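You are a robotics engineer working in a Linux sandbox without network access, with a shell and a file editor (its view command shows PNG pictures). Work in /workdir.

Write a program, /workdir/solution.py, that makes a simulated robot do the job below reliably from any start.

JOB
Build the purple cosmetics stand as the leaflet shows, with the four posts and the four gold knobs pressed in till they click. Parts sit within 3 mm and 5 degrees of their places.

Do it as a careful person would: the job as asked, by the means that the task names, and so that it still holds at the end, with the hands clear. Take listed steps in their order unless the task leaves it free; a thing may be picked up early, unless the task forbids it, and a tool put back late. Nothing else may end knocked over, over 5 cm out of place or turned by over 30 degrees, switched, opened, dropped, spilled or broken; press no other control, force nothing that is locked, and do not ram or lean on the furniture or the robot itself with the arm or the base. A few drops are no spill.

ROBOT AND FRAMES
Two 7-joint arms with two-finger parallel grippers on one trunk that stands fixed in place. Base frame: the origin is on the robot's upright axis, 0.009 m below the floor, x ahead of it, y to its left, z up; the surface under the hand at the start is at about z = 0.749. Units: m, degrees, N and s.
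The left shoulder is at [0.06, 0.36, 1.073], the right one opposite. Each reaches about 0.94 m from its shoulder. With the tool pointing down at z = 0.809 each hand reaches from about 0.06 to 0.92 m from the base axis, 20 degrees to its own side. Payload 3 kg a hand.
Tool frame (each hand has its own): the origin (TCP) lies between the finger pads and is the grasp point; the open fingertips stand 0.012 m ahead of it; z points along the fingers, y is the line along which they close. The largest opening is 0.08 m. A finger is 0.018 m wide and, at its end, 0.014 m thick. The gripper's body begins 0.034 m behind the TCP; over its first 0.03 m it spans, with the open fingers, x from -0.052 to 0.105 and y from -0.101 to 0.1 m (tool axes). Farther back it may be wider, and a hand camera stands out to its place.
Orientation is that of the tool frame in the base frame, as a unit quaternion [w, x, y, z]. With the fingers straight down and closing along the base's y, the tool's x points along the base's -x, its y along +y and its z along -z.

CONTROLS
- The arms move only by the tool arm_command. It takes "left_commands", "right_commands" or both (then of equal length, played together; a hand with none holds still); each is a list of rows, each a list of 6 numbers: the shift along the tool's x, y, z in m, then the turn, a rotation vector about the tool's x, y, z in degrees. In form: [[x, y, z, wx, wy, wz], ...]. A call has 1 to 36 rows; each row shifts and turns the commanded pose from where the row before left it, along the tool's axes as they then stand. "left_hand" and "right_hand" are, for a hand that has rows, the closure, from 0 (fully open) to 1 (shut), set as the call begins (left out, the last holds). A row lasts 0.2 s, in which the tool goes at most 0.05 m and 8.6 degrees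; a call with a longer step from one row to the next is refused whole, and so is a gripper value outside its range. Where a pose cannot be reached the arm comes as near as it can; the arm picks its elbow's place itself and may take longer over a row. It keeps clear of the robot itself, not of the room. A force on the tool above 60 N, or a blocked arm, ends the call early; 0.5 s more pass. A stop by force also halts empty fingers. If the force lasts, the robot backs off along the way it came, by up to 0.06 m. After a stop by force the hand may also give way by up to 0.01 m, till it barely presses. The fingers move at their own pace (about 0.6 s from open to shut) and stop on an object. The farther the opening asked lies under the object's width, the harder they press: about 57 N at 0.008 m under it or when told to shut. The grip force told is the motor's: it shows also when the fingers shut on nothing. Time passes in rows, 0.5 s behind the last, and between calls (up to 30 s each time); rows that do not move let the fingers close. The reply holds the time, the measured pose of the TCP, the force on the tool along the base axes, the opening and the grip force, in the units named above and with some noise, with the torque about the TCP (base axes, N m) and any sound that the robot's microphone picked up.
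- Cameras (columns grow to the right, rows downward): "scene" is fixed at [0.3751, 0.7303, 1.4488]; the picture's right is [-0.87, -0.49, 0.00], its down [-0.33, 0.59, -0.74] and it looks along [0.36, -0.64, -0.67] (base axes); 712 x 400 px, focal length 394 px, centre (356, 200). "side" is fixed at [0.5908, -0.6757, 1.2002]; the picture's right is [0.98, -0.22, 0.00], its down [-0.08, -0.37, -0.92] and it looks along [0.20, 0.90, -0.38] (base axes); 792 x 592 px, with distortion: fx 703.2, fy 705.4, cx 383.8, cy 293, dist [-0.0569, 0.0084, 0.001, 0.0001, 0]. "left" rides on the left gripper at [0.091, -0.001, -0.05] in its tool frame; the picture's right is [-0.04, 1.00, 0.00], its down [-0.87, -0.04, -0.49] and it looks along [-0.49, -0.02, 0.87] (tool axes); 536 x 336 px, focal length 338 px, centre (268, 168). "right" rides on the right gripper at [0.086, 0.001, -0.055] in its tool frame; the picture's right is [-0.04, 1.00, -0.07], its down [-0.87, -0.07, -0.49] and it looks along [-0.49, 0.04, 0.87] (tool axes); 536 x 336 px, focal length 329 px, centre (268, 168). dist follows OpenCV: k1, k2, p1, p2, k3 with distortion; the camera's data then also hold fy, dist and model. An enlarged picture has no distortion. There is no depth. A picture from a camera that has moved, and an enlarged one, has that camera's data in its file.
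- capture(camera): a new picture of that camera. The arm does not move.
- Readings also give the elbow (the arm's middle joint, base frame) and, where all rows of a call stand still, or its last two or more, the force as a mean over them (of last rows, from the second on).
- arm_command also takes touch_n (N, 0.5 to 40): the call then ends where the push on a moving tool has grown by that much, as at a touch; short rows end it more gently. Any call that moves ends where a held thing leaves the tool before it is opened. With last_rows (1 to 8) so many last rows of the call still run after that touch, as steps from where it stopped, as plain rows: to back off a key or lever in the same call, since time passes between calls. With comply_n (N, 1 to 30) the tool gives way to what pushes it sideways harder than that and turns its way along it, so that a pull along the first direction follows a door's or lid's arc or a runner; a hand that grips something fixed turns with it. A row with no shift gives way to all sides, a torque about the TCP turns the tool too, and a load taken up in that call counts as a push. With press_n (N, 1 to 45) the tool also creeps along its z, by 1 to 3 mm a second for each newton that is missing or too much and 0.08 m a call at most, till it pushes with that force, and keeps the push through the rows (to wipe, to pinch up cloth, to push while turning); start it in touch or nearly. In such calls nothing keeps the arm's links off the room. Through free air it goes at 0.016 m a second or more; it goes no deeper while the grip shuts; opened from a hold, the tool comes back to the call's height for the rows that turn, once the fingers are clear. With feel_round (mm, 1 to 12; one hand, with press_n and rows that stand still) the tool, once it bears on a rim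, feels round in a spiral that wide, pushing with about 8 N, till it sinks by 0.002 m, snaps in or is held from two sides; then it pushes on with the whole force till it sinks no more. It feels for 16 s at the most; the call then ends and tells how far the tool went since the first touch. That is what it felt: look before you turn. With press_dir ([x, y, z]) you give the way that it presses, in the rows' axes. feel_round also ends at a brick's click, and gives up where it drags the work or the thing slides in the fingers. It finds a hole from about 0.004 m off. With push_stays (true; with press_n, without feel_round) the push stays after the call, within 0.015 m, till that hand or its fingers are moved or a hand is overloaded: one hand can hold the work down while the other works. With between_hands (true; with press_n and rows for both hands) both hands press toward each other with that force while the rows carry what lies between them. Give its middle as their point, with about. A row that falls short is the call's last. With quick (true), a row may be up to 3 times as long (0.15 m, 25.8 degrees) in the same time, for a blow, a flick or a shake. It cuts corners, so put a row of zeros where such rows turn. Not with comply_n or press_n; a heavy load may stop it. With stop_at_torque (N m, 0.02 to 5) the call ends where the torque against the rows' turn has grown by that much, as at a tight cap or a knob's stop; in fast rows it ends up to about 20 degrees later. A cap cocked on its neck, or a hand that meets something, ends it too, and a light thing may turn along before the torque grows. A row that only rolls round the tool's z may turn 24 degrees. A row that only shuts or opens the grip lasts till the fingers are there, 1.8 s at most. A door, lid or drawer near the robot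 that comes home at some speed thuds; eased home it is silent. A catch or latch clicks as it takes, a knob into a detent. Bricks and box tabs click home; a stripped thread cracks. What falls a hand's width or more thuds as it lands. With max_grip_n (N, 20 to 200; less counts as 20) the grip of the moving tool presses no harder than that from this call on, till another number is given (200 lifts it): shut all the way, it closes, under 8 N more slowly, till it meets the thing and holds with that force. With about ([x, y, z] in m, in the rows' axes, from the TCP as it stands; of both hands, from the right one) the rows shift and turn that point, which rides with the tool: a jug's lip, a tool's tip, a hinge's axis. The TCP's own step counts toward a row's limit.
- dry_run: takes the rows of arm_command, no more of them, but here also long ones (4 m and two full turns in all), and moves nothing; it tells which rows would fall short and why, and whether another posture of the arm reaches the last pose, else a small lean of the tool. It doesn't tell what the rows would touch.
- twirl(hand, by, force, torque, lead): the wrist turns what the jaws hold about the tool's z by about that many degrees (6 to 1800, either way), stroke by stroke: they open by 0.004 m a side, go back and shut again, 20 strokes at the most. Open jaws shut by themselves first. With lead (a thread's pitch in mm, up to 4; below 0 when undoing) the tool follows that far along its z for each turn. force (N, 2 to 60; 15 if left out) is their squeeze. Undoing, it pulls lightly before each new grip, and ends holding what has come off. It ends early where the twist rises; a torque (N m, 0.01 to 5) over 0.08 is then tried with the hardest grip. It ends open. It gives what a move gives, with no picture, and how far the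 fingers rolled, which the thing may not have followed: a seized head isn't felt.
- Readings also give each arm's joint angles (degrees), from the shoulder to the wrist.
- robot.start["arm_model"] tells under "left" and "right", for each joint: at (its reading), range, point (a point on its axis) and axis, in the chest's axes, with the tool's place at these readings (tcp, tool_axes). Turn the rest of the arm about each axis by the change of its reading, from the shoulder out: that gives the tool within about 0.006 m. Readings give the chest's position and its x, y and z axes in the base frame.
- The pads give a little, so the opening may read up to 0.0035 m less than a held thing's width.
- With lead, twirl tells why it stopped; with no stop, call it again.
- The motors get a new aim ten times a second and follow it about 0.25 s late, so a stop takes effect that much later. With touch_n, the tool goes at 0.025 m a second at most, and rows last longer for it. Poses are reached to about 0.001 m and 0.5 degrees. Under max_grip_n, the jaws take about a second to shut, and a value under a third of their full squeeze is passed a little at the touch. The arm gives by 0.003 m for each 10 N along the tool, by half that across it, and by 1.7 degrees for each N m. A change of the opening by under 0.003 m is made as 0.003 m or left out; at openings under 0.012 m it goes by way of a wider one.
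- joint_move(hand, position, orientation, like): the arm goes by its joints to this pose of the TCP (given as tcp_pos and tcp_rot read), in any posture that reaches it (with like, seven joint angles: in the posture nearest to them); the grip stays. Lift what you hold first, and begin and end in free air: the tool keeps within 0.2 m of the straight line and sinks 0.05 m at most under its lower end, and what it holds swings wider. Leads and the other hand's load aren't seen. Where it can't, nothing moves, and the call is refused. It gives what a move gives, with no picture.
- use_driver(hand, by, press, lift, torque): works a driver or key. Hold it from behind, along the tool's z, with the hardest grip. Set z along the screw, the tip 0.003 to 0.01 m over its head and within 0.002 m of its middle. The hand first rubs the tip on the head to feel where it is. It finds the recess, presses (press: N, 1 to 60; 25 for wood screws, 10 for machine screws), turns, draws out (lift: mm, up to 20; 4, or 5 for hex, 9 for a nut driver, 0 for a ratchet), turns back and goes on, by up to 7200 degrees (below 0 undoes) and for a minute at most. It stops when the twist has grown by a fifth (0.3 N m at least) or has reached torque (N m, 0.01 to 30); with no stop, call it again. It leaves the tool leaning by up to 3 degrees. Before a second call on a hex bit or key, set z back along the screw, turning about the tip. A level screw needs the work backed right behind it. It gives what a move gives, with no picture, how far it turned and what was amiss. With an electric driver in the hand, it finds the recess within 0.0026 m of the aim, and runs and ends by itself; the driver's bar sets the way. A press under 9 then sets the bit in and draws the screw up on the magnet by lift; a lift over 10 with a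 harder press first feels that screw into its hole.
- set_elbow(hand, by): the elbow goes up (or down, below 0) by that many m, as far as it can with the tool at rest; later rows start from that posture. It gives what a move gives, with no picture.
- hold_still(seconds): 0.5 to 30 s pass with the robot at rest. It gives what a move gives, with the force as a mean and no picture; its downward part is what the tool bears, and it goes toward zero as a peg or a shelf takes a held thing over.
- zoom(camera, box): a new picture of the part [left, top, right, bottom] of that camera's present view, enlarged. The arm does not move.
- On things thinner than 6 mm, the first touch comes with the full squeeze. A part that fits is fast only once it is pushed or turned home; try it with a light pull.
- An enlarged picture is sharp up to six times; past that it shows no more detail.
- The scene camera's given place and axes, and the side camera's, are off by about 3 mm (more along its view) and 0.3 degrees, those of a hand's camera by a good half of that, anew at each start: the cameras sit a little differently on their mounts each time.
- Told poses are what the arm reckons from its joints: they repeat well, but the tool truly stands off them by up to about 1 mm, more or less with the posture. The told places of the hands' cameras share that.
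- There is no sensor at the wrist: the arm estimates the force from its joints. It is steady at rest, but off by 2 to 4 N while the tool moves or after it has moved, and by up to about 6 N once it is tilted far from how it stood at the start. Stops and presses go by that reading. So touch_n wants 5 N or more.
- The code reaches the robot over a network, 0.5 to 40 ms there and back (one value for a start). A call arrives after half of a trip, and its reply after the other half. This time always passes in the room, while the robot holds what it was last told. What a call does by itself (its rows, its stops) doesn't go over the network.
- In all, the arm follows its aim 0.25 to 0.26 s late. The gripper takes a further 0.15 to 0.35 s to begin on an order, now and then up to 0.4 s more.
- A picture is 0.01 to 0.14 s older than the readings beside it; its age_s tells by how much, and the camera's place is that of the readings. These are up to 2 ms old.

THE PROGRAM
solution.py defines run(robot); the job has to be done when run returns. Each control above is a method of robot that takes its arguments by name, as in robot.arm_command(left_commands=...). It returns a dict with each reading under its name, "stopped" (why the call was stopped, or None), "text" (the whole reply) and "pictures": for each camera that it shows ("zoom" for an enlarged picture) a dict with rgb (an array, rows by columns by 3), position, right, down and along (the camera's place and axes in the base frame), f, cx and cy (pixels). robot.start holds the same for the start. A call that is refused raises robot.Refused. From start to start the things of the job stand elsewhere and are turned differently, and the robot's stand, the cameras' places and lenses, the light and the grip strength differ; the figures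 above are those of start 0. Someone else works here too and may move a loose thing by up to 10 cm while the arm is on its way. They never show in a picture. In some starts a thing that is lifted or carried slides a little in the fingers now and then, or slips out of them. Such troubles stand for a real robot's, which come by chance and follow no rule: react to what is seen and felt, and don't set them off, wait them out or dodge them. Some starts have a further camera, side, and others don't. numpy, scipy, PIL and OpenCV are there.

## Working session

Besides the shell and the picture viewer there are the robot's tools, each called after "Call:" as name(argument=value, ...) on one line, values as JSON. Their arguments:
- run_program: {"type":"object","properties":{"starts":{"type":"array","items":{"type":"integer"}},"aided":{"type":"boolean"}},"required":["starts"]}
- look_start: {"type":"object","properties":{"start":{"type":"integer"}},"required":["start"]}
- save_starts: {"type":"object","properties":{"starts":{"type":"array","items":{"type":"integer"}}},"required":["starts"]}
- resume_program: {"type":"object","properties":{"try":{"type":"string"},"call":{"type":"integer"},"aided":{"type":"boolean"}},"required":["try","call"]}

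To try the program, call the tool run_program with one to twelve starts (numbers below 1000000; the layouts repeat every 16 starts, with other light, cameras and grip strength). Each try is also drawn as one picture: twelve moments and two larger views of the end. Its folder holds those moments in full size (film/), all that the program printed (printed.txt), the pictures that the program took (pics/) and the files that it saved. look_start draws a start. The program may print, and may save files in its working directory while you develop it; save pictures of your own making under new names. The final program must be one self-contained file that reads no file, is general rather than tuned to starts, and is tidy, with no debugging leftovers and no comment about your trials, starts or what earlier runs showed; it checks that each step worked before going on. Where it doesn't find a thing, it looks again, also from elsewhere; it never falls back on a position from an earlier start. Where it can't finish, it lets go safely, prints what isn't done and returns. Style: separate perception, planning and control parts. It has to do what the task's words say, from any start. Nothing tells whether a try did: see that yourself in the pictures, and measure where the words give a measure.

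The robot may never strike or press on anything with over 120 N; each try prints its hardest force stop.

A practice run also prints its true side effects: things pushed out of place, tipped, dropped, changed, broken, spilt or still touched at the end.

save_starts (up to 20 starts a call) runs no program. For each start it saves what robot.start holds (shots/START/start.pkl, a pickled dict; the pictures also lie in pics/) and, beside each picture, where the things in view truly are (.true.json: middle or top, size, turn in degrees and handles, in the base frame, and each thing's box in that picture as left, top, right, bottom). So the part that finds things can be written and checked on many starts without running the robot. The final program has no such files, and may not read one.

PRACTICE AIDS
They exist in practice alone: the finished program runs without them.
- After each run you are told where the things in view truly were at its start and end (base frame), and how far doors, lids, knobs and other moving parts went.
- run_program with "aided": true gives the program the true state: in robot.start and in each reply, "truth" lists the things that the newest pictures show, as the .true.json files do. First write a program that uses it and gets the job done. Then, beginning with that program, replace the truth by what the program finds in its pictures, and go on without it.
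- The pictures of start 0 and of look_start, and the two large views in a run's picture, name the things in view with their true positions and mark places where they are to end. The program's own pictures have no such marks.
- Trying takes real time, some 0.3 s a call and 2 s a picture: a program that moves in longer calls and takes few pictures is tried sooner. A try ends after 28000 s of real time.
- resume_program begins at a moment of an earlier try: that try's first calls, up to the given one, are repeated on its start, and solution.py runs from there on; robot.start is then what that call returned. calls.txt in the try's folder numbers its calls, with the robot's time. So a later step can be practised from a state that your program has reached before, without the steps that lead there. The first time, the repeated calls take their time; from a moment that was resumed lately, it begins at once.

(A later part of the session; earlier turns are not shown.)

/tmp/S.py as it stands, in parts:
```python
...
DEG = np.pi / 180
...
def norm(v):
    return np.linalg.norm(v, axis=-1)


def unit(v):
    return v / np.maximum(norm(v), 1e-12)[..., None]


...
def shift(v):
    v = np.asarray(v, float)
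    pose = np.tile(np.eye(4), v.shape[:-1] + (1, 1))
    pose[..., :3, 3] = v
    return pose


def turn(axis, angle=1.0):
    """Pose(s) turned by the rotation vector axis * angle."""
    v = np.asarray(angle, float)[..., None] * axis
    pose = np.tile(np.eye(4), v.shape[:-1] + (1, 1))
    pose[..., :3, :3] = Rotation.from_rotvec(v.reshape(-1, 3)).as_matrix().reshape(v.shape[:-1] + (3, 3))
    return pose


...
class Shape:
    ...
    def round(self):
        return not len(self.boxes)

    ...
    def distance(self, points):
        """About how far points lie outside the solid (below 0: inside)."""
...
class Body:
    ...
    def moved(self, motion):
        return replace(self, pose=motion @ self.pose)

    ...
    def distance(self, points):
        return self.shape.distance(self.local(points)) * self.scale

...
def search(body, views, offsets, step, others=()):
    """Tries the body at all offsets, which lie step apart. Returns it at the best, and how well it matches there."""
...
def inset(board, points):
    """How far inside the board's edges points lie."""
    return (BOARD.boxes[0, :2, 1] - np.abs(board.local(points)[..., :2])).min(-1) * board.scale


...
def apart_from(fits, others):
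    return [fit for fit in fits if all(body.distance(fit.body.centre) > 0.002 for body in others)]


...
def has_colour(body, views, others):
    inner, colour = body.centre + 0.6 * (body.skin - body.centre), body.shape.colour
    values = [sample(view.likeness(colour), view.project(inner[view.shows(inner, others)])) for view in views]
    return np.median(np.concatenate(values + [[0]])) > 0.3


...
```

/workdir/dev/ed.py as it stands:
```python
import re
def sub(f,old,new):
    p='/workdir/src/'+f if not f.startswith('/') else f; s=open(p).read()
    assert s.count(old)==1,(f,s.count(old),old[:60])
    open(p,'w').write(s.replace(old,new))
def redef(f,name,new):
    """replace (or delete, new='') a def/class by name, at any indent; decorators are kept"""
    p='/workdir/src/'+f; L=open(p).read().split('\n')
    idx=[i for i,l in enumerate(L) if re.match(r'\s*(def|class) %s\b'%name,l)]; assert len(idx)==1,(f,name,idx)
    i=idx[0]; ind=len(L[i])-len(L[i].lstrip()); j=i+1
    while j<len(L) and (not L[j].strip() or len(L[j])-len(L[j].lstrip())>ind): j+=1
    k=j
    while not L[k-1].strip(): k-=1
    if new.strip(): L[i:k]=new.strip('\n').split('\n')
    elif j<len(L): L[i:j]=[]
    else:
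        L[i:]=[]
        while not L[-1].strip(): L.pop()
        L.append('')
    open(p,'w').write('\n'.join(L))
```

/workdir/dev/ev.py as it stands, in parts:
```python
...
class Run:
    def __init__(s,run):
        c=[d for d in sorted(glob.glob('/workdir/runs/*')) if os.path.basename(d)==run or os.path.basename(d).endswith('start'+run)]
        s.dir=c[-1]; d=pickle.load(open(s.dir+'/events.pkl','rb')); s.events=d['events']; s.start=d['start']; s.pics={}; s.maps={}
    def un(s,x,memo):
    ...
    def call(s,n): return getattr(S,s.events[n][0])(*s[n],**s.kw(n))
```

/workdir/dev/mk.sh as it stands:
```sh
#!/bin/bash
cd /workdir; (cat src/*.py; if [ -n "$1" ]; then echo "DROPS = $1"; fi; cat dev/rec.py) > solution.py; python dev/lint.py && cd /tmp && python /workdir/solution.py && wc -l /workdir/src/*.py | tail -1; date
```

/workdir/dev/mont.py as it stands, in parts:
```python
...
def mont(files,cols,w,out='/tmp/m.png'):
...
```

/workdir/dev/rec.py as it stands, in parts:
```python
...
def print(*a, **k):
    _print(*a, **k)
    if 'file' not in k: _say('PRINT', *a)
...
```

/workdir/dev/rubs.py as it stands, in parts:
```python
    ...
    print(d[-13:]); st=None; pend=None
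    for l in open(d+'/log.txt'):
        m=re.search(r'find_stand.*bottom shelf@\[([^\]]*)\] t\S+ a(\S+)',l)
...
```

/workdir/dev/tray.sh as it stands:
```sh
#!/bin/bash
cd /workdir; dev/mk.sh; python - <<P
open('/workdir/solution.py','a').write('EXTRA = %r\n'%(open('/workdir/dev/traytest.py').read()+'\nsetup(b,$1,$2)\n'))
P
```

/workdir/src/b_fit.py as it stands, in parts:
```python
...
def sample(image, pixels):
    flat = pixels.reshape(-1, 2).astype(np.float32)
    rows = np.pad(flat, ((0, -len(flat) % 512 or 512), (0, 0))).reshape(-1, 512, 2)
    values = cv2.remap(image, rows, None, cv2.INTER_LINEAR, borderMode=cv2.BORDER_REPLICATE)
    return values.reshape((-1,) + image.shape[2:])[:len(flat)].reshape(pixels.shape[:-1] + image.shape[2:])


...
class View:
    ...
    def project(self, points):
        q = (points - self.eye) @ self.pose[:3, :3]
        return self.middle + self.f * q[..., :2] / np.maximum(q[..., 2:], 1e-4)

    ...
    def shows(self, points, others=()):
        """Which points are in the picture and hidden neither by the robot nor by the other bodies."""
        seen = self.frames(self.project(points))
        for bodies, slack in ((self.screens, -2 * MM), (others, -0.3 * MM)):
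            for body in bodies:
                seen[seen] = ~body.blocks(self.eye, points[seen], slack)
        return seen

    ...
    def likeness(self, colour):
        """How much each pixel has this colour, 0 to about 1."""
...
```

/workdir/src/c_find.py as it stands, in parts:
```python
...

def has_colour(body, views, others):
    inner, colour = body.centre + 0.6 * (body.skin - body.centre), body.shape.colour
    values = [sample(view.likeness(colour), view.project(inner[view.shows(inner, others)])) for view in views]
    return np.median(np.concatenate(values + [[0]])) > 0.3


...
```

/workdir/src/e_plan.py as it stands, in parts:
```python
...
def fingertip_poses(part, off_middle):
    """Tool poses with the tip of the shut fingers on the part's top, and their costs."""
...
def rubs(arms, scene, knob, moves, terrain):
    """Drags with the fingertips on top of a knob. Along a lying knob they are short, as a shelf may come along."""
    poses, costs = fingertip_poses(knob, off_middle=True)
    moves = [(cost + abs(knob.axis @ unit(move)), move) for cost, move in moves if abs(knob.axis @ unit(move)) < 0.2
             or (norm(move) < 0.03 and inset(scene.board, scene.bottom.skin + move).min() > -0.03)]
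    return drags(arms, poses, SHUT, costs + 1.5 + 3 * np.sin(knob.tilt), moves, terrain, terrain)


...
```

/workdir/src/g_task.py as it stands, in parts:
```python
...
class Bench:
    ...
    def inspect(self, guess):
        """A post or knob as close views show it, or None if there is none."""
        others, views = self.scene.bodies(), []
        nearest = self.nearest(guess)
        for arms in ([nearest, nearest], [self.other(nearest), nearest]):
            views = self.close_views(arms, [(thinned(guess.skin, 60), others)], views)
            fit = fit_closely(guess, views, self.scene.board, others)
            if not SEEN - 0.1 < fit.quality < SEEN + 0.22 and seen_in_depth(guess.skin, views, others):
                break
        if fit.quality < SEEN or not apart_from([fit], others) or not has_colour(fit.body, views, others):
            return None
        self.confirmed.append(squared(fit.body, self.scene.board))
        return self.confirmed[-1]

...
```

```bash
cd /workdir/dev; python - <<'E'
from ed import sub
sub('e_plan.py',"""    \"\"\"Drags with the fingertips on top of a knob. Along a lying knob they are short, as a shelf may come along.\"\"\"
    poses, costs = fingertip_poses(knob, off_middle=True)
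    moves = [(cost + abs(knob.axis @ unit(move)), move) for cost, move in moves if abs(knob.axis @ unit(move)) < 0.2
             or (norm(move) < 0.03 and inset(scene.board, scene.bottom.skin + move).min() > -0.03)]
""","""    \"\"\"Drags with the fingertips on top of a knob. A lying one is best rolled; slid, it may take its shelf along.\"\"\"
    poses, costs = fingertip_poses(knob, off_middle=True)
    sliding = [abs(knob.axis @ unit(move)) for _, move in moves]
    moves = [(cost + 3 * share, move) for share, (cost, move) in zip(sliding, moves)
             if share < 0.2 or (norm(move) < 0.03 and inset(scene.board, scene.bottom.skin + move).min() > -0.03)]
""")
E
./mk.sh; cat > t1.py <<'E'
from ev import *
r=Run('054_start8002'); part,views,board,others=r[137]; f=r.call(137); body=f.body
print(bool(apart_from([f],others)), has_colour(body,views,others))
inner=body.centre + 0.6 * (body.skin - body.centre)
for v in views: print(np.percentile(sample(v.likeness('gold'), v.project(inner[v.shows(inner, others)])),[10,30,50,70,90]))
mont([v.rgb[...,::-1] for v in views],2,500)
E
python t1.py; grep -n "def likeness" -A22 ../src/b_fit.py
```

```text
  2430 total
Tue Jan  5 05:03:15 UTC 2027
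True False
[0.     0.     0.     0.5826 1.0394]
[0.     0.0702 0.5542 0.6741 0.7982]
80:    def likeness(self, colour):
81-        """How much each pixel has this colour, 0 to about 1."""
82-        def make():
83-            red, yellow, bright = np.moveaxis(self.tones(), -1, 0)
84-            if colour == "purple":
85-                return ramp(yellow, -0.36, -0.52) * ramp(red, -0.16, -0.06)
86-            if colour == "white":
87-                return ramp(abs(yellow + 0.22), 0.19, 0.08) * ramp(abs(red + 0.08), 0.17, 0.08) * ramp(bright, 3.8, 4.2)
88-            if colour == "gold":
89-                return 4 * np.maximum(yellow - 0.8 * red, 0) * np.exp(1.3 * (bright - np.percentile(bright, 90)))
90-            hue = ramp(abs(yellow), 0.17, 0.09) * ramp(abs(red), 0.11, 0.05)
91-            return hue * ramp(bright - np.percentile(bright * hue, 95), -0.55, -0.25)
92-        return self.kept((colour, self.cast), make)
93-
94-    def edge_field(self, colour, sigma):
95-        """Per pixel: the edge direction as (cos 2a, sin 2a), and the way out of the colour; both fade with contrast."""
96-        def make():
97-            image = self.blurred(sigma)
98-            gx, gy = [g * sigma / (image.mean(-1, keepdims=True) + 30) for g in slopes(image)]
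99-            xx, yy, xy = [cv2.GaussianBlur(p.sum(-1), (0, 0), 0.7 * sigma) for p in (gx * gx, gy * gy, gx * gy)]
100-            total = xx + yy + 0.02 ** 2
101-            cx, cy = [-g * sigma for g in slopes(cv2.GaussianBlur(self.likeness(colour), (0, 0), sigma))]
102-            size = np.hypot(cx, cy) + 0.15
```

View /tmp/m.png

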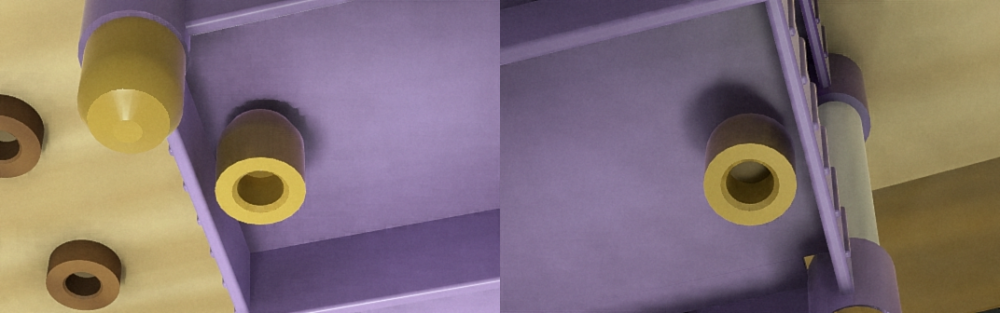

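```bash
cd /workdir/dev; cat > t3.py <<'E'
from ev import *
import re,collections
H=collections.Counter()
for d in sorted(glob.glob('/workdir/runs/0[45]*')):
    if not os.path.exists(d+'/events.pkl'): continue
    r=Run(os.path.basename(d))
    for l in open(d+'/log.txt'):
        m=re.search(r'#(\d+) fit_closely (\w+)@.*Fit\(q([\d.]+) n(\[[^\]]*\]) \w+@\[([^\]]*)\] t(\S+) a([^)]+)\)',l)
        if not m or float(m[3])<0.4: continue
        if len(eval(m[4]))==2 and float(m[3])<0.62: continue
        part,views,board,others=r[int(m[1])]
        body=replace(part,pose=turn(Z,float(m[7])*DEG)@turn(Y,float(m[6])*DEG)); body=body.moved(shift(np.array(eval(m[5]))/1000-body.centre))
        if not all(b.distance(body.centre)>0.002 for b in others): continue
        inner=body.centre + 0.6 * (body.skin - body.centre)
        v=np.concatenate([sample(v.likeness(body.shape.colour), v.project(inner[v.shows(inner, others)])) for v in views]+[[0]])
        s=np.mean(v>0.3); H[round(s,1)]+=1
        if 0.2<s<0.6: print(os.path.basename(d),m[1],m[2],m[3],m[4],m[5],m[6],'%.2f'%s)
        r.pics.clear()
print(sorted((float(k),v) for k,v in H.items()))
E
python t3.py
```

```text
052_start8012 229 knob 0.77 [289, 285] 671.2, -8.2, 904.1 89.5 0.56
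052_start8014 155 knob 0.75 [240, 267] 712.5, -78.9, 898.2 151.3 0.43
052_start8014 185 knob 0.76 [236, 268] 712.7, -79.0, 897.6 151.3 0.51
052_start8014 275 knob 0.73 [221, 185] 745.8, -55.8, 898.1 151.5 0.33
052_start8014 313 knob 0.75 [176, 266] 745.6, -55.6, 897.9 151.5 0.52
052_start8014 395 knob 0.77 [262, 206] 745.9, -55.3, 898.2 151.3 0.41
052_start8014 401 knob 0.78 [244, 278] 746.2, -55.3, 898.1 151.4 0.40
054_start8002 137 knob 0.79 [274, 253] 696.6, -83.2, 880.4 179.8 0.51
[(0.0, 10), (0.3, 1), (0.4, 3), (0.5, 3), (0.6, 4), (0.7, 18), (0.8, 52), (0.9, 106), (1.0, 203)]
```

```bash
cd /workdir/dev; python - <<'E'
from ed import sub
sub('c_find.py',"def has_colour(body, views, others):\n","def has_colour(body, views, others, share=0.5):\n    \"\"\"Whether more than this share of what the views show of a body has the body's colour.\"\"\"\n")
sub('c_find.py',"return np.median(np.concatenate(values + [[0]])) > 0.3","return np.mean(np.concatenate(values + [[0]]) > 0.3) > share")
sub('g_task.py',"not has_colour(fit.body, views, others):","not has_colour(fit.body, views, others, 0.25):")
E
./tray.sh 3 2
```

```text
  2431 total
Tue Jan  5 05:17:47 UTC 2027
```

Call:
run_program(starts=[8005,8006])

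```text
start 8005: the program ran to its end; ended at 1843 s after 826 calls; force stops 0; side effects: none; picture: runs/055_start8005/film.png
truly, at the start (base frame, m): bottom shelf middle [0.748, -0.117, 0.776], turned 83.0 degrees; top shelf middle [0.789, 0.087, 0.776], turned -179.0 degrees; stand post middle [0.752, -0.263, 0.836], turned 80.0 degrees; stand post middle [0.809, -0.285, 0.836], turned -77.0 degrees; stand post middle [0.739, -0.357, 0.836], turned 9.0 degrees; stand post middle [0.824, -0.366, 0.836], turned -34.0 degrees; post knob middle [0.661, -0.268, 0.772], turned 49.0 degrees; post knob middle [0.784, -0.372, 0.772], turned 135.0 degrees; post knob middle [0.703, -0.291, 0.772], turned -45.0 degrees; post knob middle [0.595, -0.3, 0.772], turned -165.0 degrees; stand board middle [0.769, -0.099, 0.759], turned -96.0 degrees
truly, at the end (base frame, m): bottom shelf middle [0.75, -0.121, 0.776], turned 81.0 degrees; top shelf middle [0.751, -0.121, 0.902], turned -99.0 degrees; stand post middle [0.708, -0.017, 0.853], turned 130.0 degrees; stand post middle [0.792, -0.226, 0.853], turned -77.0 degrees; stand post middle [0.678, -0.208, 0.853], turned 25.0 degrees; stand post middle [0.823, -0.034, 0.853], turned -50.0 degrees; post knob middle [0.792, -0.226, 0.932], turned -4.0 degrees; post knob middle [0.823, -0.034, 0.932], turned 122.0 degrees; post knob middle [0.708, -0.017, 0.932], turned -25.0 degrees; post knob middle [0.678, -0.208, 0.932], turned -144.0 degrees
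TEST DROP [-76.  38.  45.] 367
TEST DROP [-18. -38.  45.] 645
TEST DROP [ 18. -38.  45.] 735
The stand is built.

start 8006: the program ran to its end; ended at 2295 s after 1002 calls; force stops 0; side effects: none; picture: runs/055_start8006/film.png
truly, at the start (base frame, m): bottom shelf middle [0.779, -0.005, 0.765], turned -92.0 degrees; top shelf middle [0.756, 0.225, 0.765], turned 20.0 degrees; stand post middle [0.771, -0.189, 0.825], turned -22.0 degrees; stand post middle [0.86, -0.206, 0.825], turned 152.0 degrees; stand post middle [0.761, -0.239, 0.825], turned -146.0 degrees; stand post middle [0.831, -0.25, 0.825], turned -59.0 degrees; post knob middle [0.678, -0.255, 0.761], turned 114.0 degrees; post knob middle [0.614, -0.12, 0.761], turned 75.0 degrees; post knob middle [0.598, -0.007, 0.761], turned 114.0 degrees; post knob middle [0.624, -0.305, 0.761], turned -62.0 degrees; stand board middle [0.764, -0.024, 0.748], turned -88.0 degrees
truly, at the end (base frame, m): bottom shelf middle [0.731, -0.014, 0.765], turned -61.0 degrees; top shelf middle [0.731, -0.014, 0.891], turned -62.0 degrees; stand post middle [0.726, -0.126, 0.841], turned -13.0 degrees; stand post middle [0.827, -0.071, 0.841], turned -163.0 degrees; stand post middle [0.634, 0.043, 0.841], turned -116.0 degrees; stand post middle [0.735, 0.098, 0.841], turned -53.0 degrees; post knob middle [0.735, 0.098, 0.92], turned 52.0 degrees; post knob middle [0.726, -0.126, 0.92], turned 103.0 degrees; post knob middle [0.827, -0.071, 0.92], turned 3.0 degrees; post knob middle [0.634, 0.043, 0.92], turned -93.0 degrees
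TEST DROP [18. 38. 45.] 409
TEST DROP [-18.  38.  45.] 642
TEST DROP [76. 38. 45.] 812
The stand is built.
```

```bash
cd /workdir; rm -rf bak/src_ctx10; cp -r src bak/src_ctx10; dev/mk.sh; df -h /workdir | tail -1
```

```text
  2431 total
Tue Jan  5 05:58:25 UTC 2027
/dev/vda        252G   11G   71G  13% /
```

Call:
run_program(starts=[9608,9609,9610,9611,9612,9613,9614,9615,9616,9617,9618,9619])

```text
start 9608: the program ran to its end; ended at 859 s after 480 calls; force stops 0; side effects: none; picture: runs/056_start9608/film.png
truly, at the start (base frame, m): bottom shelf middle [0.767, 0.058, 0.767], turned 50.0 degrees; top shelf middle [0.779, 0.305, 0.767], turned 29.0 degrees; stand post middle [0.788, -0.101, 0.825], turned 58.0 degrees; stand post middle [0.868, -0.095, 0.825], turned -106.0 degrees; stand post middle [0.794, -0.171, 0.825], turned 67.0 degrees; stand post middle [0.881, -0.189, 0.825], turned 156.0 degrees; post knob middle [0.639, -0.176, 0.763], turned 110.0 degrees; post knob middle [0.731, -0.203, 0.763], turned -40.0 degrees; post knob middle [0.798, -0.233, 0.749], turned -70.0 degrees; post knob middle [0.754, -0.259, 0.749], turned -165.0 degrees; stand board middle [0.776, 0.058, 0.75], turned -86.0 degrees
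truly, at the end (base frame, m): bottom shelf middle [0.698, 0.03, 0.767], turned 100.0 degrees; top shelf middle [0.699, 0.03, 0.889], turned 100.0 degrees; stand post middle [0.659, -0.072, 0.841], turned 58.0 degrees; stand post middle [0.737, 0.133, 0.841], turned -97.0 degrees; stand post middle [0.627, 0.113, 0.841], turned 94.0 degrees; stand post middle [0.77, -0.053, 0.841], turned -147.0 degrees; post knob middle [0.627, 0.113, 0.918], turned 53.0 degrees; post knob middle [0.659, -0.072, 0.918], turned -35.0 degrees; post knob middle [0.737, 0.133, 0.918], turned -128.0 degrees; post knob middle [0.77, -0.053, 0.918], turned -163.0 degrees
Setback: the right hand did not get hold of the knob.
The stand is built.

start 9609: the program ran to its end; ended at 874 s after 516 calls; force stops 0; side effects: none; picture: runs/056_start9609/film.png
truly, at the start (base frame, m): bottom shelf middle [0.621, -0.102, 0.775], turned -4.0 degrees; top shelf middle [0.662, 0.211, 0.775], turned 143.0 degrees; stand post middle [0.692, -0.24, 0.836], turned 58.0 degrees; stand post middle [0.8, -0.235, 0.836], turned -25.0 degrees; stand post middle [0.695, -0.32, 0.836], turned -125.0 degrees; stand post middle [0.797, -0.307, 0.836], turned -89.0 degrees; post knob middle [0.632, -0.343, 0.771], turned 78.0 degrees; post knob middle [0.547, -0.216, 0.771], turned -129.0 degrees; post knob middle [0.586, -0.249, 0.771], turned 50.0 degrees; post knob middle [0.824, -0.326, 0.771], turned 162.0 degrees; stand board middle [0.724, -0.065, 0.758], turned -92.0 degrees
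truly, at the end (base frame, m): bottom shelf middle [0.671, -0.081, 0.775], turned -5.0 degrees; top shelf middle [0.672, -0.08, 0.902], turned 175.0 degrees; stand post middle [0.764, -0.147, 0.852], turned 71.0 degrees; stand post middle [0.773, -0.031, 0.852], turned -26.0 degrees; stand post middle [0.579, -0.015, 0.852], turned -91.0 degrees; stand post middle [0.569, -0.131, 0.852], turned -74.0 degrees; post knob middle [0.579, -0.015, 0.932], turned 64.0 degrees; post knob middle [0.764, -0.147, 0.932], turned 180.0 degrees; post knob middle [0.773, -0.031, 0.932], turned -34.0 degrees; post knob middle [0.569, -0.131, 0.932], turned -110.0 degrees
The stand is built.

start 9610: the program ran to its end; ended at 728 s after 416 calls; force stops 0; side effects: none; picture: runs/056_start9610/film.png
truly, at the start (base frame, m): bottom shelf middle [0.667, -0.019, 0.764], turned -12.0 degrees; top shelf middle [0.672, 0.219, 0.764], turned -170.0 degrees; stand post middle [0.702, -0.125, 0.82], turned 98.0 degrees; stand post middle [0.799, -0.127, 0.82], turned 43.0 degrees; stand post middle [0.746, -0.188, 0.82], turned 61.0 degrees; stand post middle [0.786, -0.187, 0.82], turned 138.0 degrees; post knob middle [0.659, -0.22, 0.76], turned -94.0 degrees; post knob middle [0.907, -0.262, 0.746], turned -129.0 degrees; post knob middle [0.627, -0.145, 0.76], turned 108.0 degrees; post knob middle [0.691, -0.241, 0.76], turned -65.0 degrees; stand board middle [0.707, 0.019, 0.747], turned -84.0 degrees; stand leaflet middle [1.001, 0.049, 0.867], turned -87.0 degrees
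truly, at the end (base frame, m): bottom shelf middle [0.667, -0.019, 0.764], turned -13.0 degrees; top shelf middle [0.667, -0.019, 0.881], turned 167.0 degrees; stand post middle [0.591, 0.054, 0.835], turned 163.0 degrees; stand post middle [0.767, 0.014, 0.835], turned 1.0 degrees; stand post middle [0.744, -0.091, 0.835], turned 101.0 degrees; stand post middle [0.567, -0.051, 0.835], turned 156.0 degrees; post knob middle [0.744, -0.091, 0.908], turned -151.0 degrees; post knob middle [0.767, 0.014, 0.908], turned -152.0 degrees; post knob middle [0.591, 0.054, 0.908], turned 125.0 degrees; post knob middle [0.567, -0.051, 0.908], turned -36.0 degrees
Setback: the post slipped out of the right hand.
The stand is built.

start 9611: the program ran to its end; ended at 789 s after 426 calls; force stops 0; side effects: none; picture: runs/056_start9611/film.png
truly, at the start (base frame, m): bottom shelf middle [0.784, -0.051, 0.761], turned -135.0 degrees; top shelf middle [0.753, 0.211, 0.761], turned 47.0 degrees; stand post middle [0.759, -0.187, 0.817], turned 77.0 degrees; stand post middle [0.859, -0.196, 0.817], turned -126.0 degrees; stand post middle [0.761, -0.277, 0.817], turned 60.0 degrees; stand post middle [0.854, -0.264, 0.817], turned -64.0 degrees; post knob middle [0.611, -0.233, 0.757], turned -154.0 degrees; post knob middle [0.891, -0.267, 0.757], turned -71.0 degrees; post knob middle [0.628, -0.068, 0.757], turned 153.0 degrees; post knob middle [0.707, -0.352, 0.744], turned 87.0 degrees; stand board middle [0.771, -0.054, 0.745], turned -93.0 degrees
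truly, at the end (base frame, m): bottom shelf middle [0.707, -0.05, 0.761], turned 95.0 degrees; top shelf middle [0.707, -0.05, 0.879], turned 95.0 degrees; stand post middle [0.769, -0.136, 0.833], turned 79.0 degrees; stand post middle [0.661, -0.145, 0.833], turned -44.0 degrees; stand post middle [0.645, 0.037, 0.833], turned 89.0 degrees; stand post middle [0.753, 0.046, 0.833], turned -44.0 degrees; post knob middle [0.769, -0.136, 0.907], turned 146.0 degrees; post knob middle [0.753, 0.046, 0.907], turned -33.0 degrees; post knob middle [0.645, 0.037, 0.907], turned -154.0 degrees; post knob middle [0.661, -0.145, 0.907], turned 84.0 degrees
The stand is built.

start 9612: the program ran to its end; ended at 1066 s after 546 calls; force stops 0; side effects: none; picture: runs/056_start9612/film.png
truly, at the start (base frame, m): bottom shelf middle [0.681, -0.156, 0.779], turned -106.0 degrees; top shelf middle [0.749, 0.047, 0.779], turned -4.0 degrees; stand post middle [0.715, -0.365, 0.839], turned -140.0 degrees; stand post middle [0.796, -0.348, 0.839], turned -83.0 degrees; stand post middle [0.706, -0.409, 0.839], turned 83.0 degrees; stand post middle [0.8, -0.4, 0.839], turned 36.0 degrees; post knob middle [0.563, -0.269, 0.775], turned 41.0 degrees; post knob middle [0.843, -0.446, 0.775], turned -111.0 degrees; post knob middle [0.619, -0.375, 0.775], turned -65.0 degrees; post knob middle [0.528, -0.473, 0.761], turned 133.0 degrees; stand board middle [0.733, -0.175, 0.762], turned -97.0 degrees
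truly, at the end (base frame, m): bottom shelf middle [0.681, -0.156, 0.779], turned -106.0 degrees; top shelf middle [0.681, -0.156, 0.905], turned 74.0 degrees; stand post middle [0.71, -0.264, 0.855], turned -140.0 degrees; stand post middle [0.763, -0.079, 0.855], turned -81.0 degrees; stand post middle [0.652, -0.048, 0.855], turned 85.0 degrees; stand post middle [0.599, -0.233, 0.855], turned 92.0 degrees; post knob middle [0.763, -0.079, 0.933], turned 62.0 degrees; post knob middle [0.71, -0.264, 0.933], turned -161.0 degrees; post knob middle [0.652, -0.048, 0.933], turned -95.0 degrees; post knob middle [0.599, -0.233, 0.933], turned 162.0 degrees; perfume box middle [0.671, -0.746, 0.768], turned -144.0 degrees
Setback: the post slipped out of the right hand.
Setback: the post slipped out of the right hand.
Setback: the knob is not where it was.
Setback: the knob slipped out of the right hand.
The stand is built.

start 9613: the program ran to its end; ended at 781 s after 429 calls; force stops 0; side effects: none; picture: runs/056_start9613/film.png
truly, at the start (base frame, m): bottom shelf middle [0.744, -0.098, 0.771], turned -29.0 degrees; top shelf middle [0.737, 0.168, 0.771], turned -136.0 degrees; stand post middle [0.734, -0.251, 0.831], turned -8.0 degrees; stand post middle [0.835, -0.26, 0.831], turned -114.0 degrees; stand post middle [0.754, -0.307, 0.831], turned 52.0 degrees; stand post middle [0.836, -0.305, 0.831], turned -108.0 degrees; post knob middle [0.624, -0.383, 0.753], turned 133.0 degrees; post knob middle [0.708, -0.377, 0.753], turned -172.0 degrees; post knob middle [0.647, -0.29, 0.767], turned 174.0 degrees; post knob middle [0.584, -0.149, 0.767], turned 28.0 degrees; perfume box middle [0.788, -0.642, 0.758], turned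 -82.0 degrees
truly, at the end (base frame, m): bottom shelf middle [0.745, -0.098, 0.771], turned -29.0 degrees; top shelf middle [0.745, -0.098, 0.896], turned -29.0 degrees; stand post middle [0.633, -0.101, 0.847], turned 12.0 degrees; stand post middle [0.857, -0.095, 0.847], turned -152.0 degrees; stand post middle [0.689, 0.0, 0.847], turned 75.0 degrees; stand post middle [0.801, -0.195, 0.847], turned -101.0 degrees; post knob middle [0.801, -0.195, 0.925], turned 94.0 degrees; post knob middle [0.857, -0.095, 0.925], turned -96.0 degrees; post knob middle [0.689, 0.0, 0.925], turned 120.0 degrees; post knob middle [0.633, -0.101, 0.925], turned 31.0 degrees
Setback: the left hand did not get hold of the knob.
The stand is built.

start 9614: the program ran to its end; ended at 888 s after 458 calls; force stops 0; side effects: none; picture: runs/056_start9614/film.png
truly, at the start (base frame, m): bottom shelf middle [0.685, -0.033, 0.776], turned -175.0 degrees; top shelf middle [0.654, 0.169, 0.776], turned -48.0 degrees; stand post middle [0.753, -0.262, 0.834], turned 21.0 degrees; stand post middle [0.827, -0.224, 0.834], turned 131.0 degrees; stand post middle [0.729, -0.329, 0.834], turned 76.0 degrees; stand post middle [0.795, -0.308, 0.834], turned 20.0 degrees; post knob middle [0.71, -0.398, 0.758], turned -174.0 degrees; post knob middle [0.664, -0.392, 0.758], turned 34.0 degrees; post knob middle [0.574, -0.315, 0.772], turned -111.0 degrees; post knob middle [0.607, -0.21, 0.772], turned 108.0 degrees; perfume box middle [0.695, -0.664, 0.764], turned -101.0 degrees; stand board middle [0.763, -0.08, 0.759], turned -96.0 degrees
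truly, at the end (base frame, m): bottom shelf middle [0.718, -0.089, 0.776], turned 114.0 degrees; top shelf middle [0.718, -0.09, 0.898], turned 114.0 degrees; stand post middle [0.704, -0.198, 0.85], turned 37.0 degrees; stand post middle [0.807, -0.153, 0.85], turned 140.0 degrees; stand post middle [0.629, -0.026, 0.85], turned 110.0 degrees; stand post middle [0.732, 0.019, 0.85], turned 42.0 degrees; post knob middle [0.807, -0.153, 0.926], turned 149.0 degrees; post knob middle [0.704, -0.198, 0.926], turned 65.0 degrees; post knob middle [0.629, -0.026, 0.926], turned -68.0 degrees; post knob middle [0.732, 0.019, 0.926], turned 43.0 degrees; perfume box middle [0.695, -0.664, 0.764], turned -101.0 degrees
Setback: the top shelf slipped out of the right hand.
The stand is built.

start 9615: the program ran to its end; ended at 765 s after 411 calls; force stops 0; side effects: none; picture: runs/056_start9615/film.png
truly, at the start (base frame, m): bottom shelf middle [0.629, -0.061, 0.769], turned 97.0 degrees; top shelf middle [0.73, 0.177, 0.769], turned -167.0 degrees; stand post middle [0.709, -0.277, 0.826], turned -135.0 degrees; stand post middle [0.791, -0.241, 0.826], turned 160.0 degrees; stand post middle [0.67, -0.308, 0.826], turned -22.0 degrees; stand post middle [0.772, -0.307, 0.826], turned 147.0 degrees; post knob middle [0.607, -0.436, 0.751], turned 51.0 degrees; post knob middle [0.633, -0.34, 0.765], turned -89.0 degrees; post knob middle [0.748, -0.128, 0.765], turned -174.0 degrees; post knob middle [0.778, -0.45, 0.751], turned -6.0 degrees; stand board middle [0.74, -0.099, 0.752], turned -102.0 degrees; perfume box middle [0.657, -0.74, 0.759], turned -73.0 degrees
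truly, at the end (base frame, m): bottom shelf middle [0.661, -0.07, 0.769], turned 77.0 degrees; top shelf middle [0.661, -0.071, 0.889], turned -103.0 degrees; stand post middle [0.628, 0.032, 0.842], turned -114.0 degrees; stand post middle [0.735, 0.007, 0.842], turned 157.0 degrees; stand post middle [0.693, -0.173, 0.842], turned -17.0 degrees; stand post middle [0.586, -0.148, 0.842], turned 167.0 degrees; post knob middle [0.693, -0.173, 0.916], turned 90.0 degrees; post knob middle [0.735, 0.007, 0.916], turned -146.0 degrees; post knob middle [0.628, 0.032, 0.916], turned 113.0 degrees; post knob middle [0.586, -0.148, 0.916], turned 26.0 degrees; perfume box middle [0.657, -0.74, 0.759], turned -73.0 degrees
The stand is built.

start 9616: the program ran to its end; ended at 1110 s after 568 calls; force stops 0; side effects: none; picture: runs/056_start9616/film.png
truly, at the start (base frame, m): bottom shelf middle [0.747, 0.085, 0.778], turned 98.0 degrees; top shelf middle [0.662, 0.362, 0.776], turned 146.0 degrees; stand post middle [0.767, -0.038, 0.833], turned 163.0 degrees; stand post middle [0.843, -0.051, 0.833], turned 30.0 degrees; stand post middle [0.784, -0.105, 0.833], turned -14.0 degrees; stand post middle [0.856, -0.091, 0.833], turned 120.0 degrees; post knob middle [0.775, -0.161, 0.774], turned 152.0 degrees; post knob middle [0.898, -0.19, 0.76], turned -170.0 degrees; post knob middle [0.604, 0.097, 0.774], turned -69.0 degrees; post knob middle [0.663, -0.014, 0.774], turned 154.0 degrees; stand board middle [0.748, 0.092, 0.761], turned -83.0 degrees
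truly, at the end (base frame, m): bottom shelf middle [0.672, 0.083, 0.778], turned 98.0 degrees; top shelf middle [0.672, 0.083, 0.895], turned -82.0 degrees; stand post middle [0.606, 0.165, 0.849], turned -172.0 degrees; stand post middle [0.713, 0.18, 0.849], turned 25.0 degrees; stand post middle [0.631, -0.013, 0.849], turned 1.0 degrees; stand post middle [0.738, 0.002, 0.849], turned 157.0 degrees; post knob middle [0.738, 0.002, 0.922], turned 130.0 degrees; post knob middle [0.713, 0.18, 0.922], turned 124.0 degrees; post knob middle [0.631, -0.013, 0.922], turned -63.0 degrees; post knob middle [0.606, 0.165, 0.922], turned -146.0 degrees
The stand is built.

start 9617: the program ran to its end; ended at 929 s after 474 calls; force stops 0; side effects: none; picture: runs/056_start9617/film.png
truly, at the start (base frame, m): bottom shelf middle [0.727, 0.003, 0.781], turned 174.0 degrees; top shelf middle [0.737, 0.257, 0.781], turned -153.0 degrees; stand post middle [0.787, -0.109, 0.84], turned -15.0 degrees; stand post middle [0.83, -0.108, 0.84], turned 179.0 degrees; stand post middle [0.791, -0.18, 0.84], turned -59.0 degrees; stand post middle [0.861, -0.192, 0.84], turned -56.0 degrees; post knob middle [0.603, 0.113, 0.777], turned 137.0 degrees; post knob middle [0.91, -0.305, 0.761], turned 166.0 degrees; post knob middle [0.794, -0.309, 0.761], turned 6.0 degrees; post knob middle [0.625, -0.213, 0.777], turned -77.0 degrees; stand board middle [0.756, 0.034, 0.763], turned -84.0 degrees
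truly, at the end (base frame, m): bottom shelf middle [0.73, 0.003, 0.781], turned 173.0 degrees; top shelf middle [0.73, 0.002, 0.906], turned 173.0 degrees; stand post middle [0.64, 0.071, 0.857], turned 27.0 degrees; stand post middle [0.819, -0.066, 0.857], turned -173.0 degrees; stand post middle [0.627, -0.043, 0.857], turned -47.0 degrees; stand post middle [0.832, 0.049, 0.857], turned -87.0 degrees; post knob middle [0.832, 0.049, 0.935], turned -147.0 degrees; post knob middle [0.627, -0.043, 0.935], turned -10.0 degrees; post knob middle [0.819, -0.066, 0.935], turned 64.0 degrees; post knob middle [0.64, 0.071, 0.935], turned -129.0 degrees
The stand is built.

start 9618: the program ran to its end; ended at 929 s after 515 calls; force stops 0; side effects: none; picture: runs/056_start9618/film.png
truly, at the start (base frame, m): bottom shelf middle [0.76, -0.05, 0.765], turned -8.0 degrees; top shelf middle [0.757, 0.195, 0.765], turned 51.0 degrees; stand post middle [0.757, -0.203, 0.82], turned 166.0 degrees; stand post middle [0.809, -0.189, 0.82], turned -76.0 degrees; stand post middle [0.731, -0.276, 0.82], turned 26.0 degrees; stand post middle [0.82, -0.245, 0.82], turned 165.0 degrees; post knob middle [0.624, -0.165, 0.762], turned 52.0 degrees; post knob middle [0.621, -0.218, 0.762], turned 42.0 degrees; post knob middle [0.6, -0.019, 0.749], turned 93.0 degrees; post knob middle [0.63, -0.318, 0.749], turned -35.0 degrees; stand board middle [0.765, -0.053, 0.75], turned -93.0 degrees
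truly, at the end (base frame, m): bottom shelf middle [0.749, -0.05, 0.765], turned -7.0 degrees; top shelf middle [0.749, -0.049, 0.88], turned -7.0 degrees; stand post middle [0.655, -0.092, 0.835], turned 170.0 degrees; stand post middle [0.843, -0.008, 0.835], turned -115.0 degrees; stand post middle [0.667, 0.013, 0.835], turned 46.0 degrees; stand post middle [0.83, -0.112, 0.835], turned 124.0 degrees; post knob middle [0.83, -0.112, 0.907], turned 175.0 degrees; post knob middle [0.667, 0.013, 0.907], turned 21.0 degrees; post knob middle [0.843, -0.008, 0.907], turned 111.0 degrees; post knob middle [0.655, -0.092, 0.907], turned -56.0 degrees
The stand is built.

start 9619: the program ran to its end; ended at 1233 s after 601 calls; force stops 0; side effects: none; picture: runs/056_start9619/film.png
truly, at the start (base frame, m): bottom shelf middle [0.625, 0.167, 0.771], turned 23.0 degrees; top shelf middle [0.722, 0.376, 0.771], turned -177.0 degrees; stand post middle [0.723, -0.046, 0.831], turned 177.0 degrees; stand post middle [0.819, -0.059, 0.831], turned -32.0 degrees; stand post middle [0.757, -0.115, 0.831], turned 63.0 degrees; stand post middle [0.824, -0.09, 0.831], turned -61.0 degrees; post knob middle [0.588, 0.038, 0.767], turned 98.0 degrees; post knob middle [0.845, -0.244, 0.753], turned -137.0 degrees; post knob middle [0.662, 0.016, 0.767], turned -91.0 degrees; post knob middle [0.689, -0.259, 0.753], turned -152.0 degrees; stand board middle [0.734, 0.12, 0.754], turned -84.0 degrees
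truly, at the end (base frame, m): bottom shelf middle [0.657, 0.098, 0.771], turned 103.0 degrees; top shelf middle [0.657, 0.098, 0.897], turned -77.0 degrees; stand post middle [0.623, -0.009, 0.847], turned -178.0 degrees; stand post middle [0.692, 0.205, 0.847], turned -36.0 degrees; stand post middle [0.58, 0.18, 0.847], turned 82.0 degrees; stand post middle [0.735, 0.017, 0.847], turned -43.0 degrees; post knob middle [0.623, -0.009, 0.926], turned 66.0 degrees; post knob middle [0.692, 0.205, 0.926], turned -91.0 degrees; post knob middle [0.735, 0.017, 0.926], turned -107.0 degrees; post knob middle [0.58, 0.18, 0.926], turned -119.0 degrees
Setback: the knob slipped out of the right hand.
The stand is built.
```

```bash
cd /workdir; cat src/*.py > solution.py; python dev/lint.py x; sed -n 1,40p solution.py; grep -nE "open\(|imwrite|pickle|\.save|truth|TODO|XXX|start [0-9]|trial|debug" solution.py; grep -n "print(" solution.py; awk 'length>120' solution.py | wc -l; grep -nE "^# [A-Z]" solution.py
```

```text
long []
"""Builds the cosmetics stand: four posts into the dark shelf, the light shelf on them, four knobs on top.

Geometry    poses, and solid models of the parts and of the hand
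Perception  finds those models in the pictures and fits them to the edges there
Planning    chooses arms, grasps, viewpoints, places and paths that are in reach and clear
Control     moves the arms, grips, presses and takes pictures
Task        the leaflet's steps, each checked and tried again if it went wrong

Lengths are in metres, except in the models' tables (mm). A pose is a 4 x 4 matrix in the base frame.
"""
from collections import Counter
from contextlib import suppress
from dataclasses import dataclass, field, replace
from functools import cached_property, lru_cache
from itertools import product

import cv2
import numpy as np
from scipy import ndimage
from scipy.linalg import block_diag
from scipy.spatial.transform import Rotation

# ======================================================================================================
# Geometry
# ======================================================================================================

MM = 0.001
DEG = np.pi / 180
X, Y, Z = np.eye(3)


def norm(v):
    return np.linalg.norm(v, axis=-1)


def unit(v):
    return v / np.maximum(norm(v), 1e-12)[..., None]


def heading(angle):
2402:            print(f"Setback: {setback}.")
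2427:            print(self.report())
0
24:# Geometry
270:# The kit at its usual size; the size at hand is measured.
289:# The gripper with its camera, in the tool frame. A finger: (half width, from, to outward of its pad, from, to in z).
312:# The leaflet's order: each part's shape, and the place of its foot from the bottom shelf's.
353:# Perception: pictures, and fitting a model to their edges
548:# How far a camera may be off in its own axes: anew with each posture of the arm, and for good on its mount.
623:# Perception: finding the things on the table
990:# Planning: reach, clearance and paths
996:# Joint angles within which the arm keeps its elbow up, and those where it is also far from any singular posture.
1199:# Planning: viewpoints, grasps and places
1660:# Control
1861:# Task: getting about and looking
2098:# Task: the leaflet's steps
```

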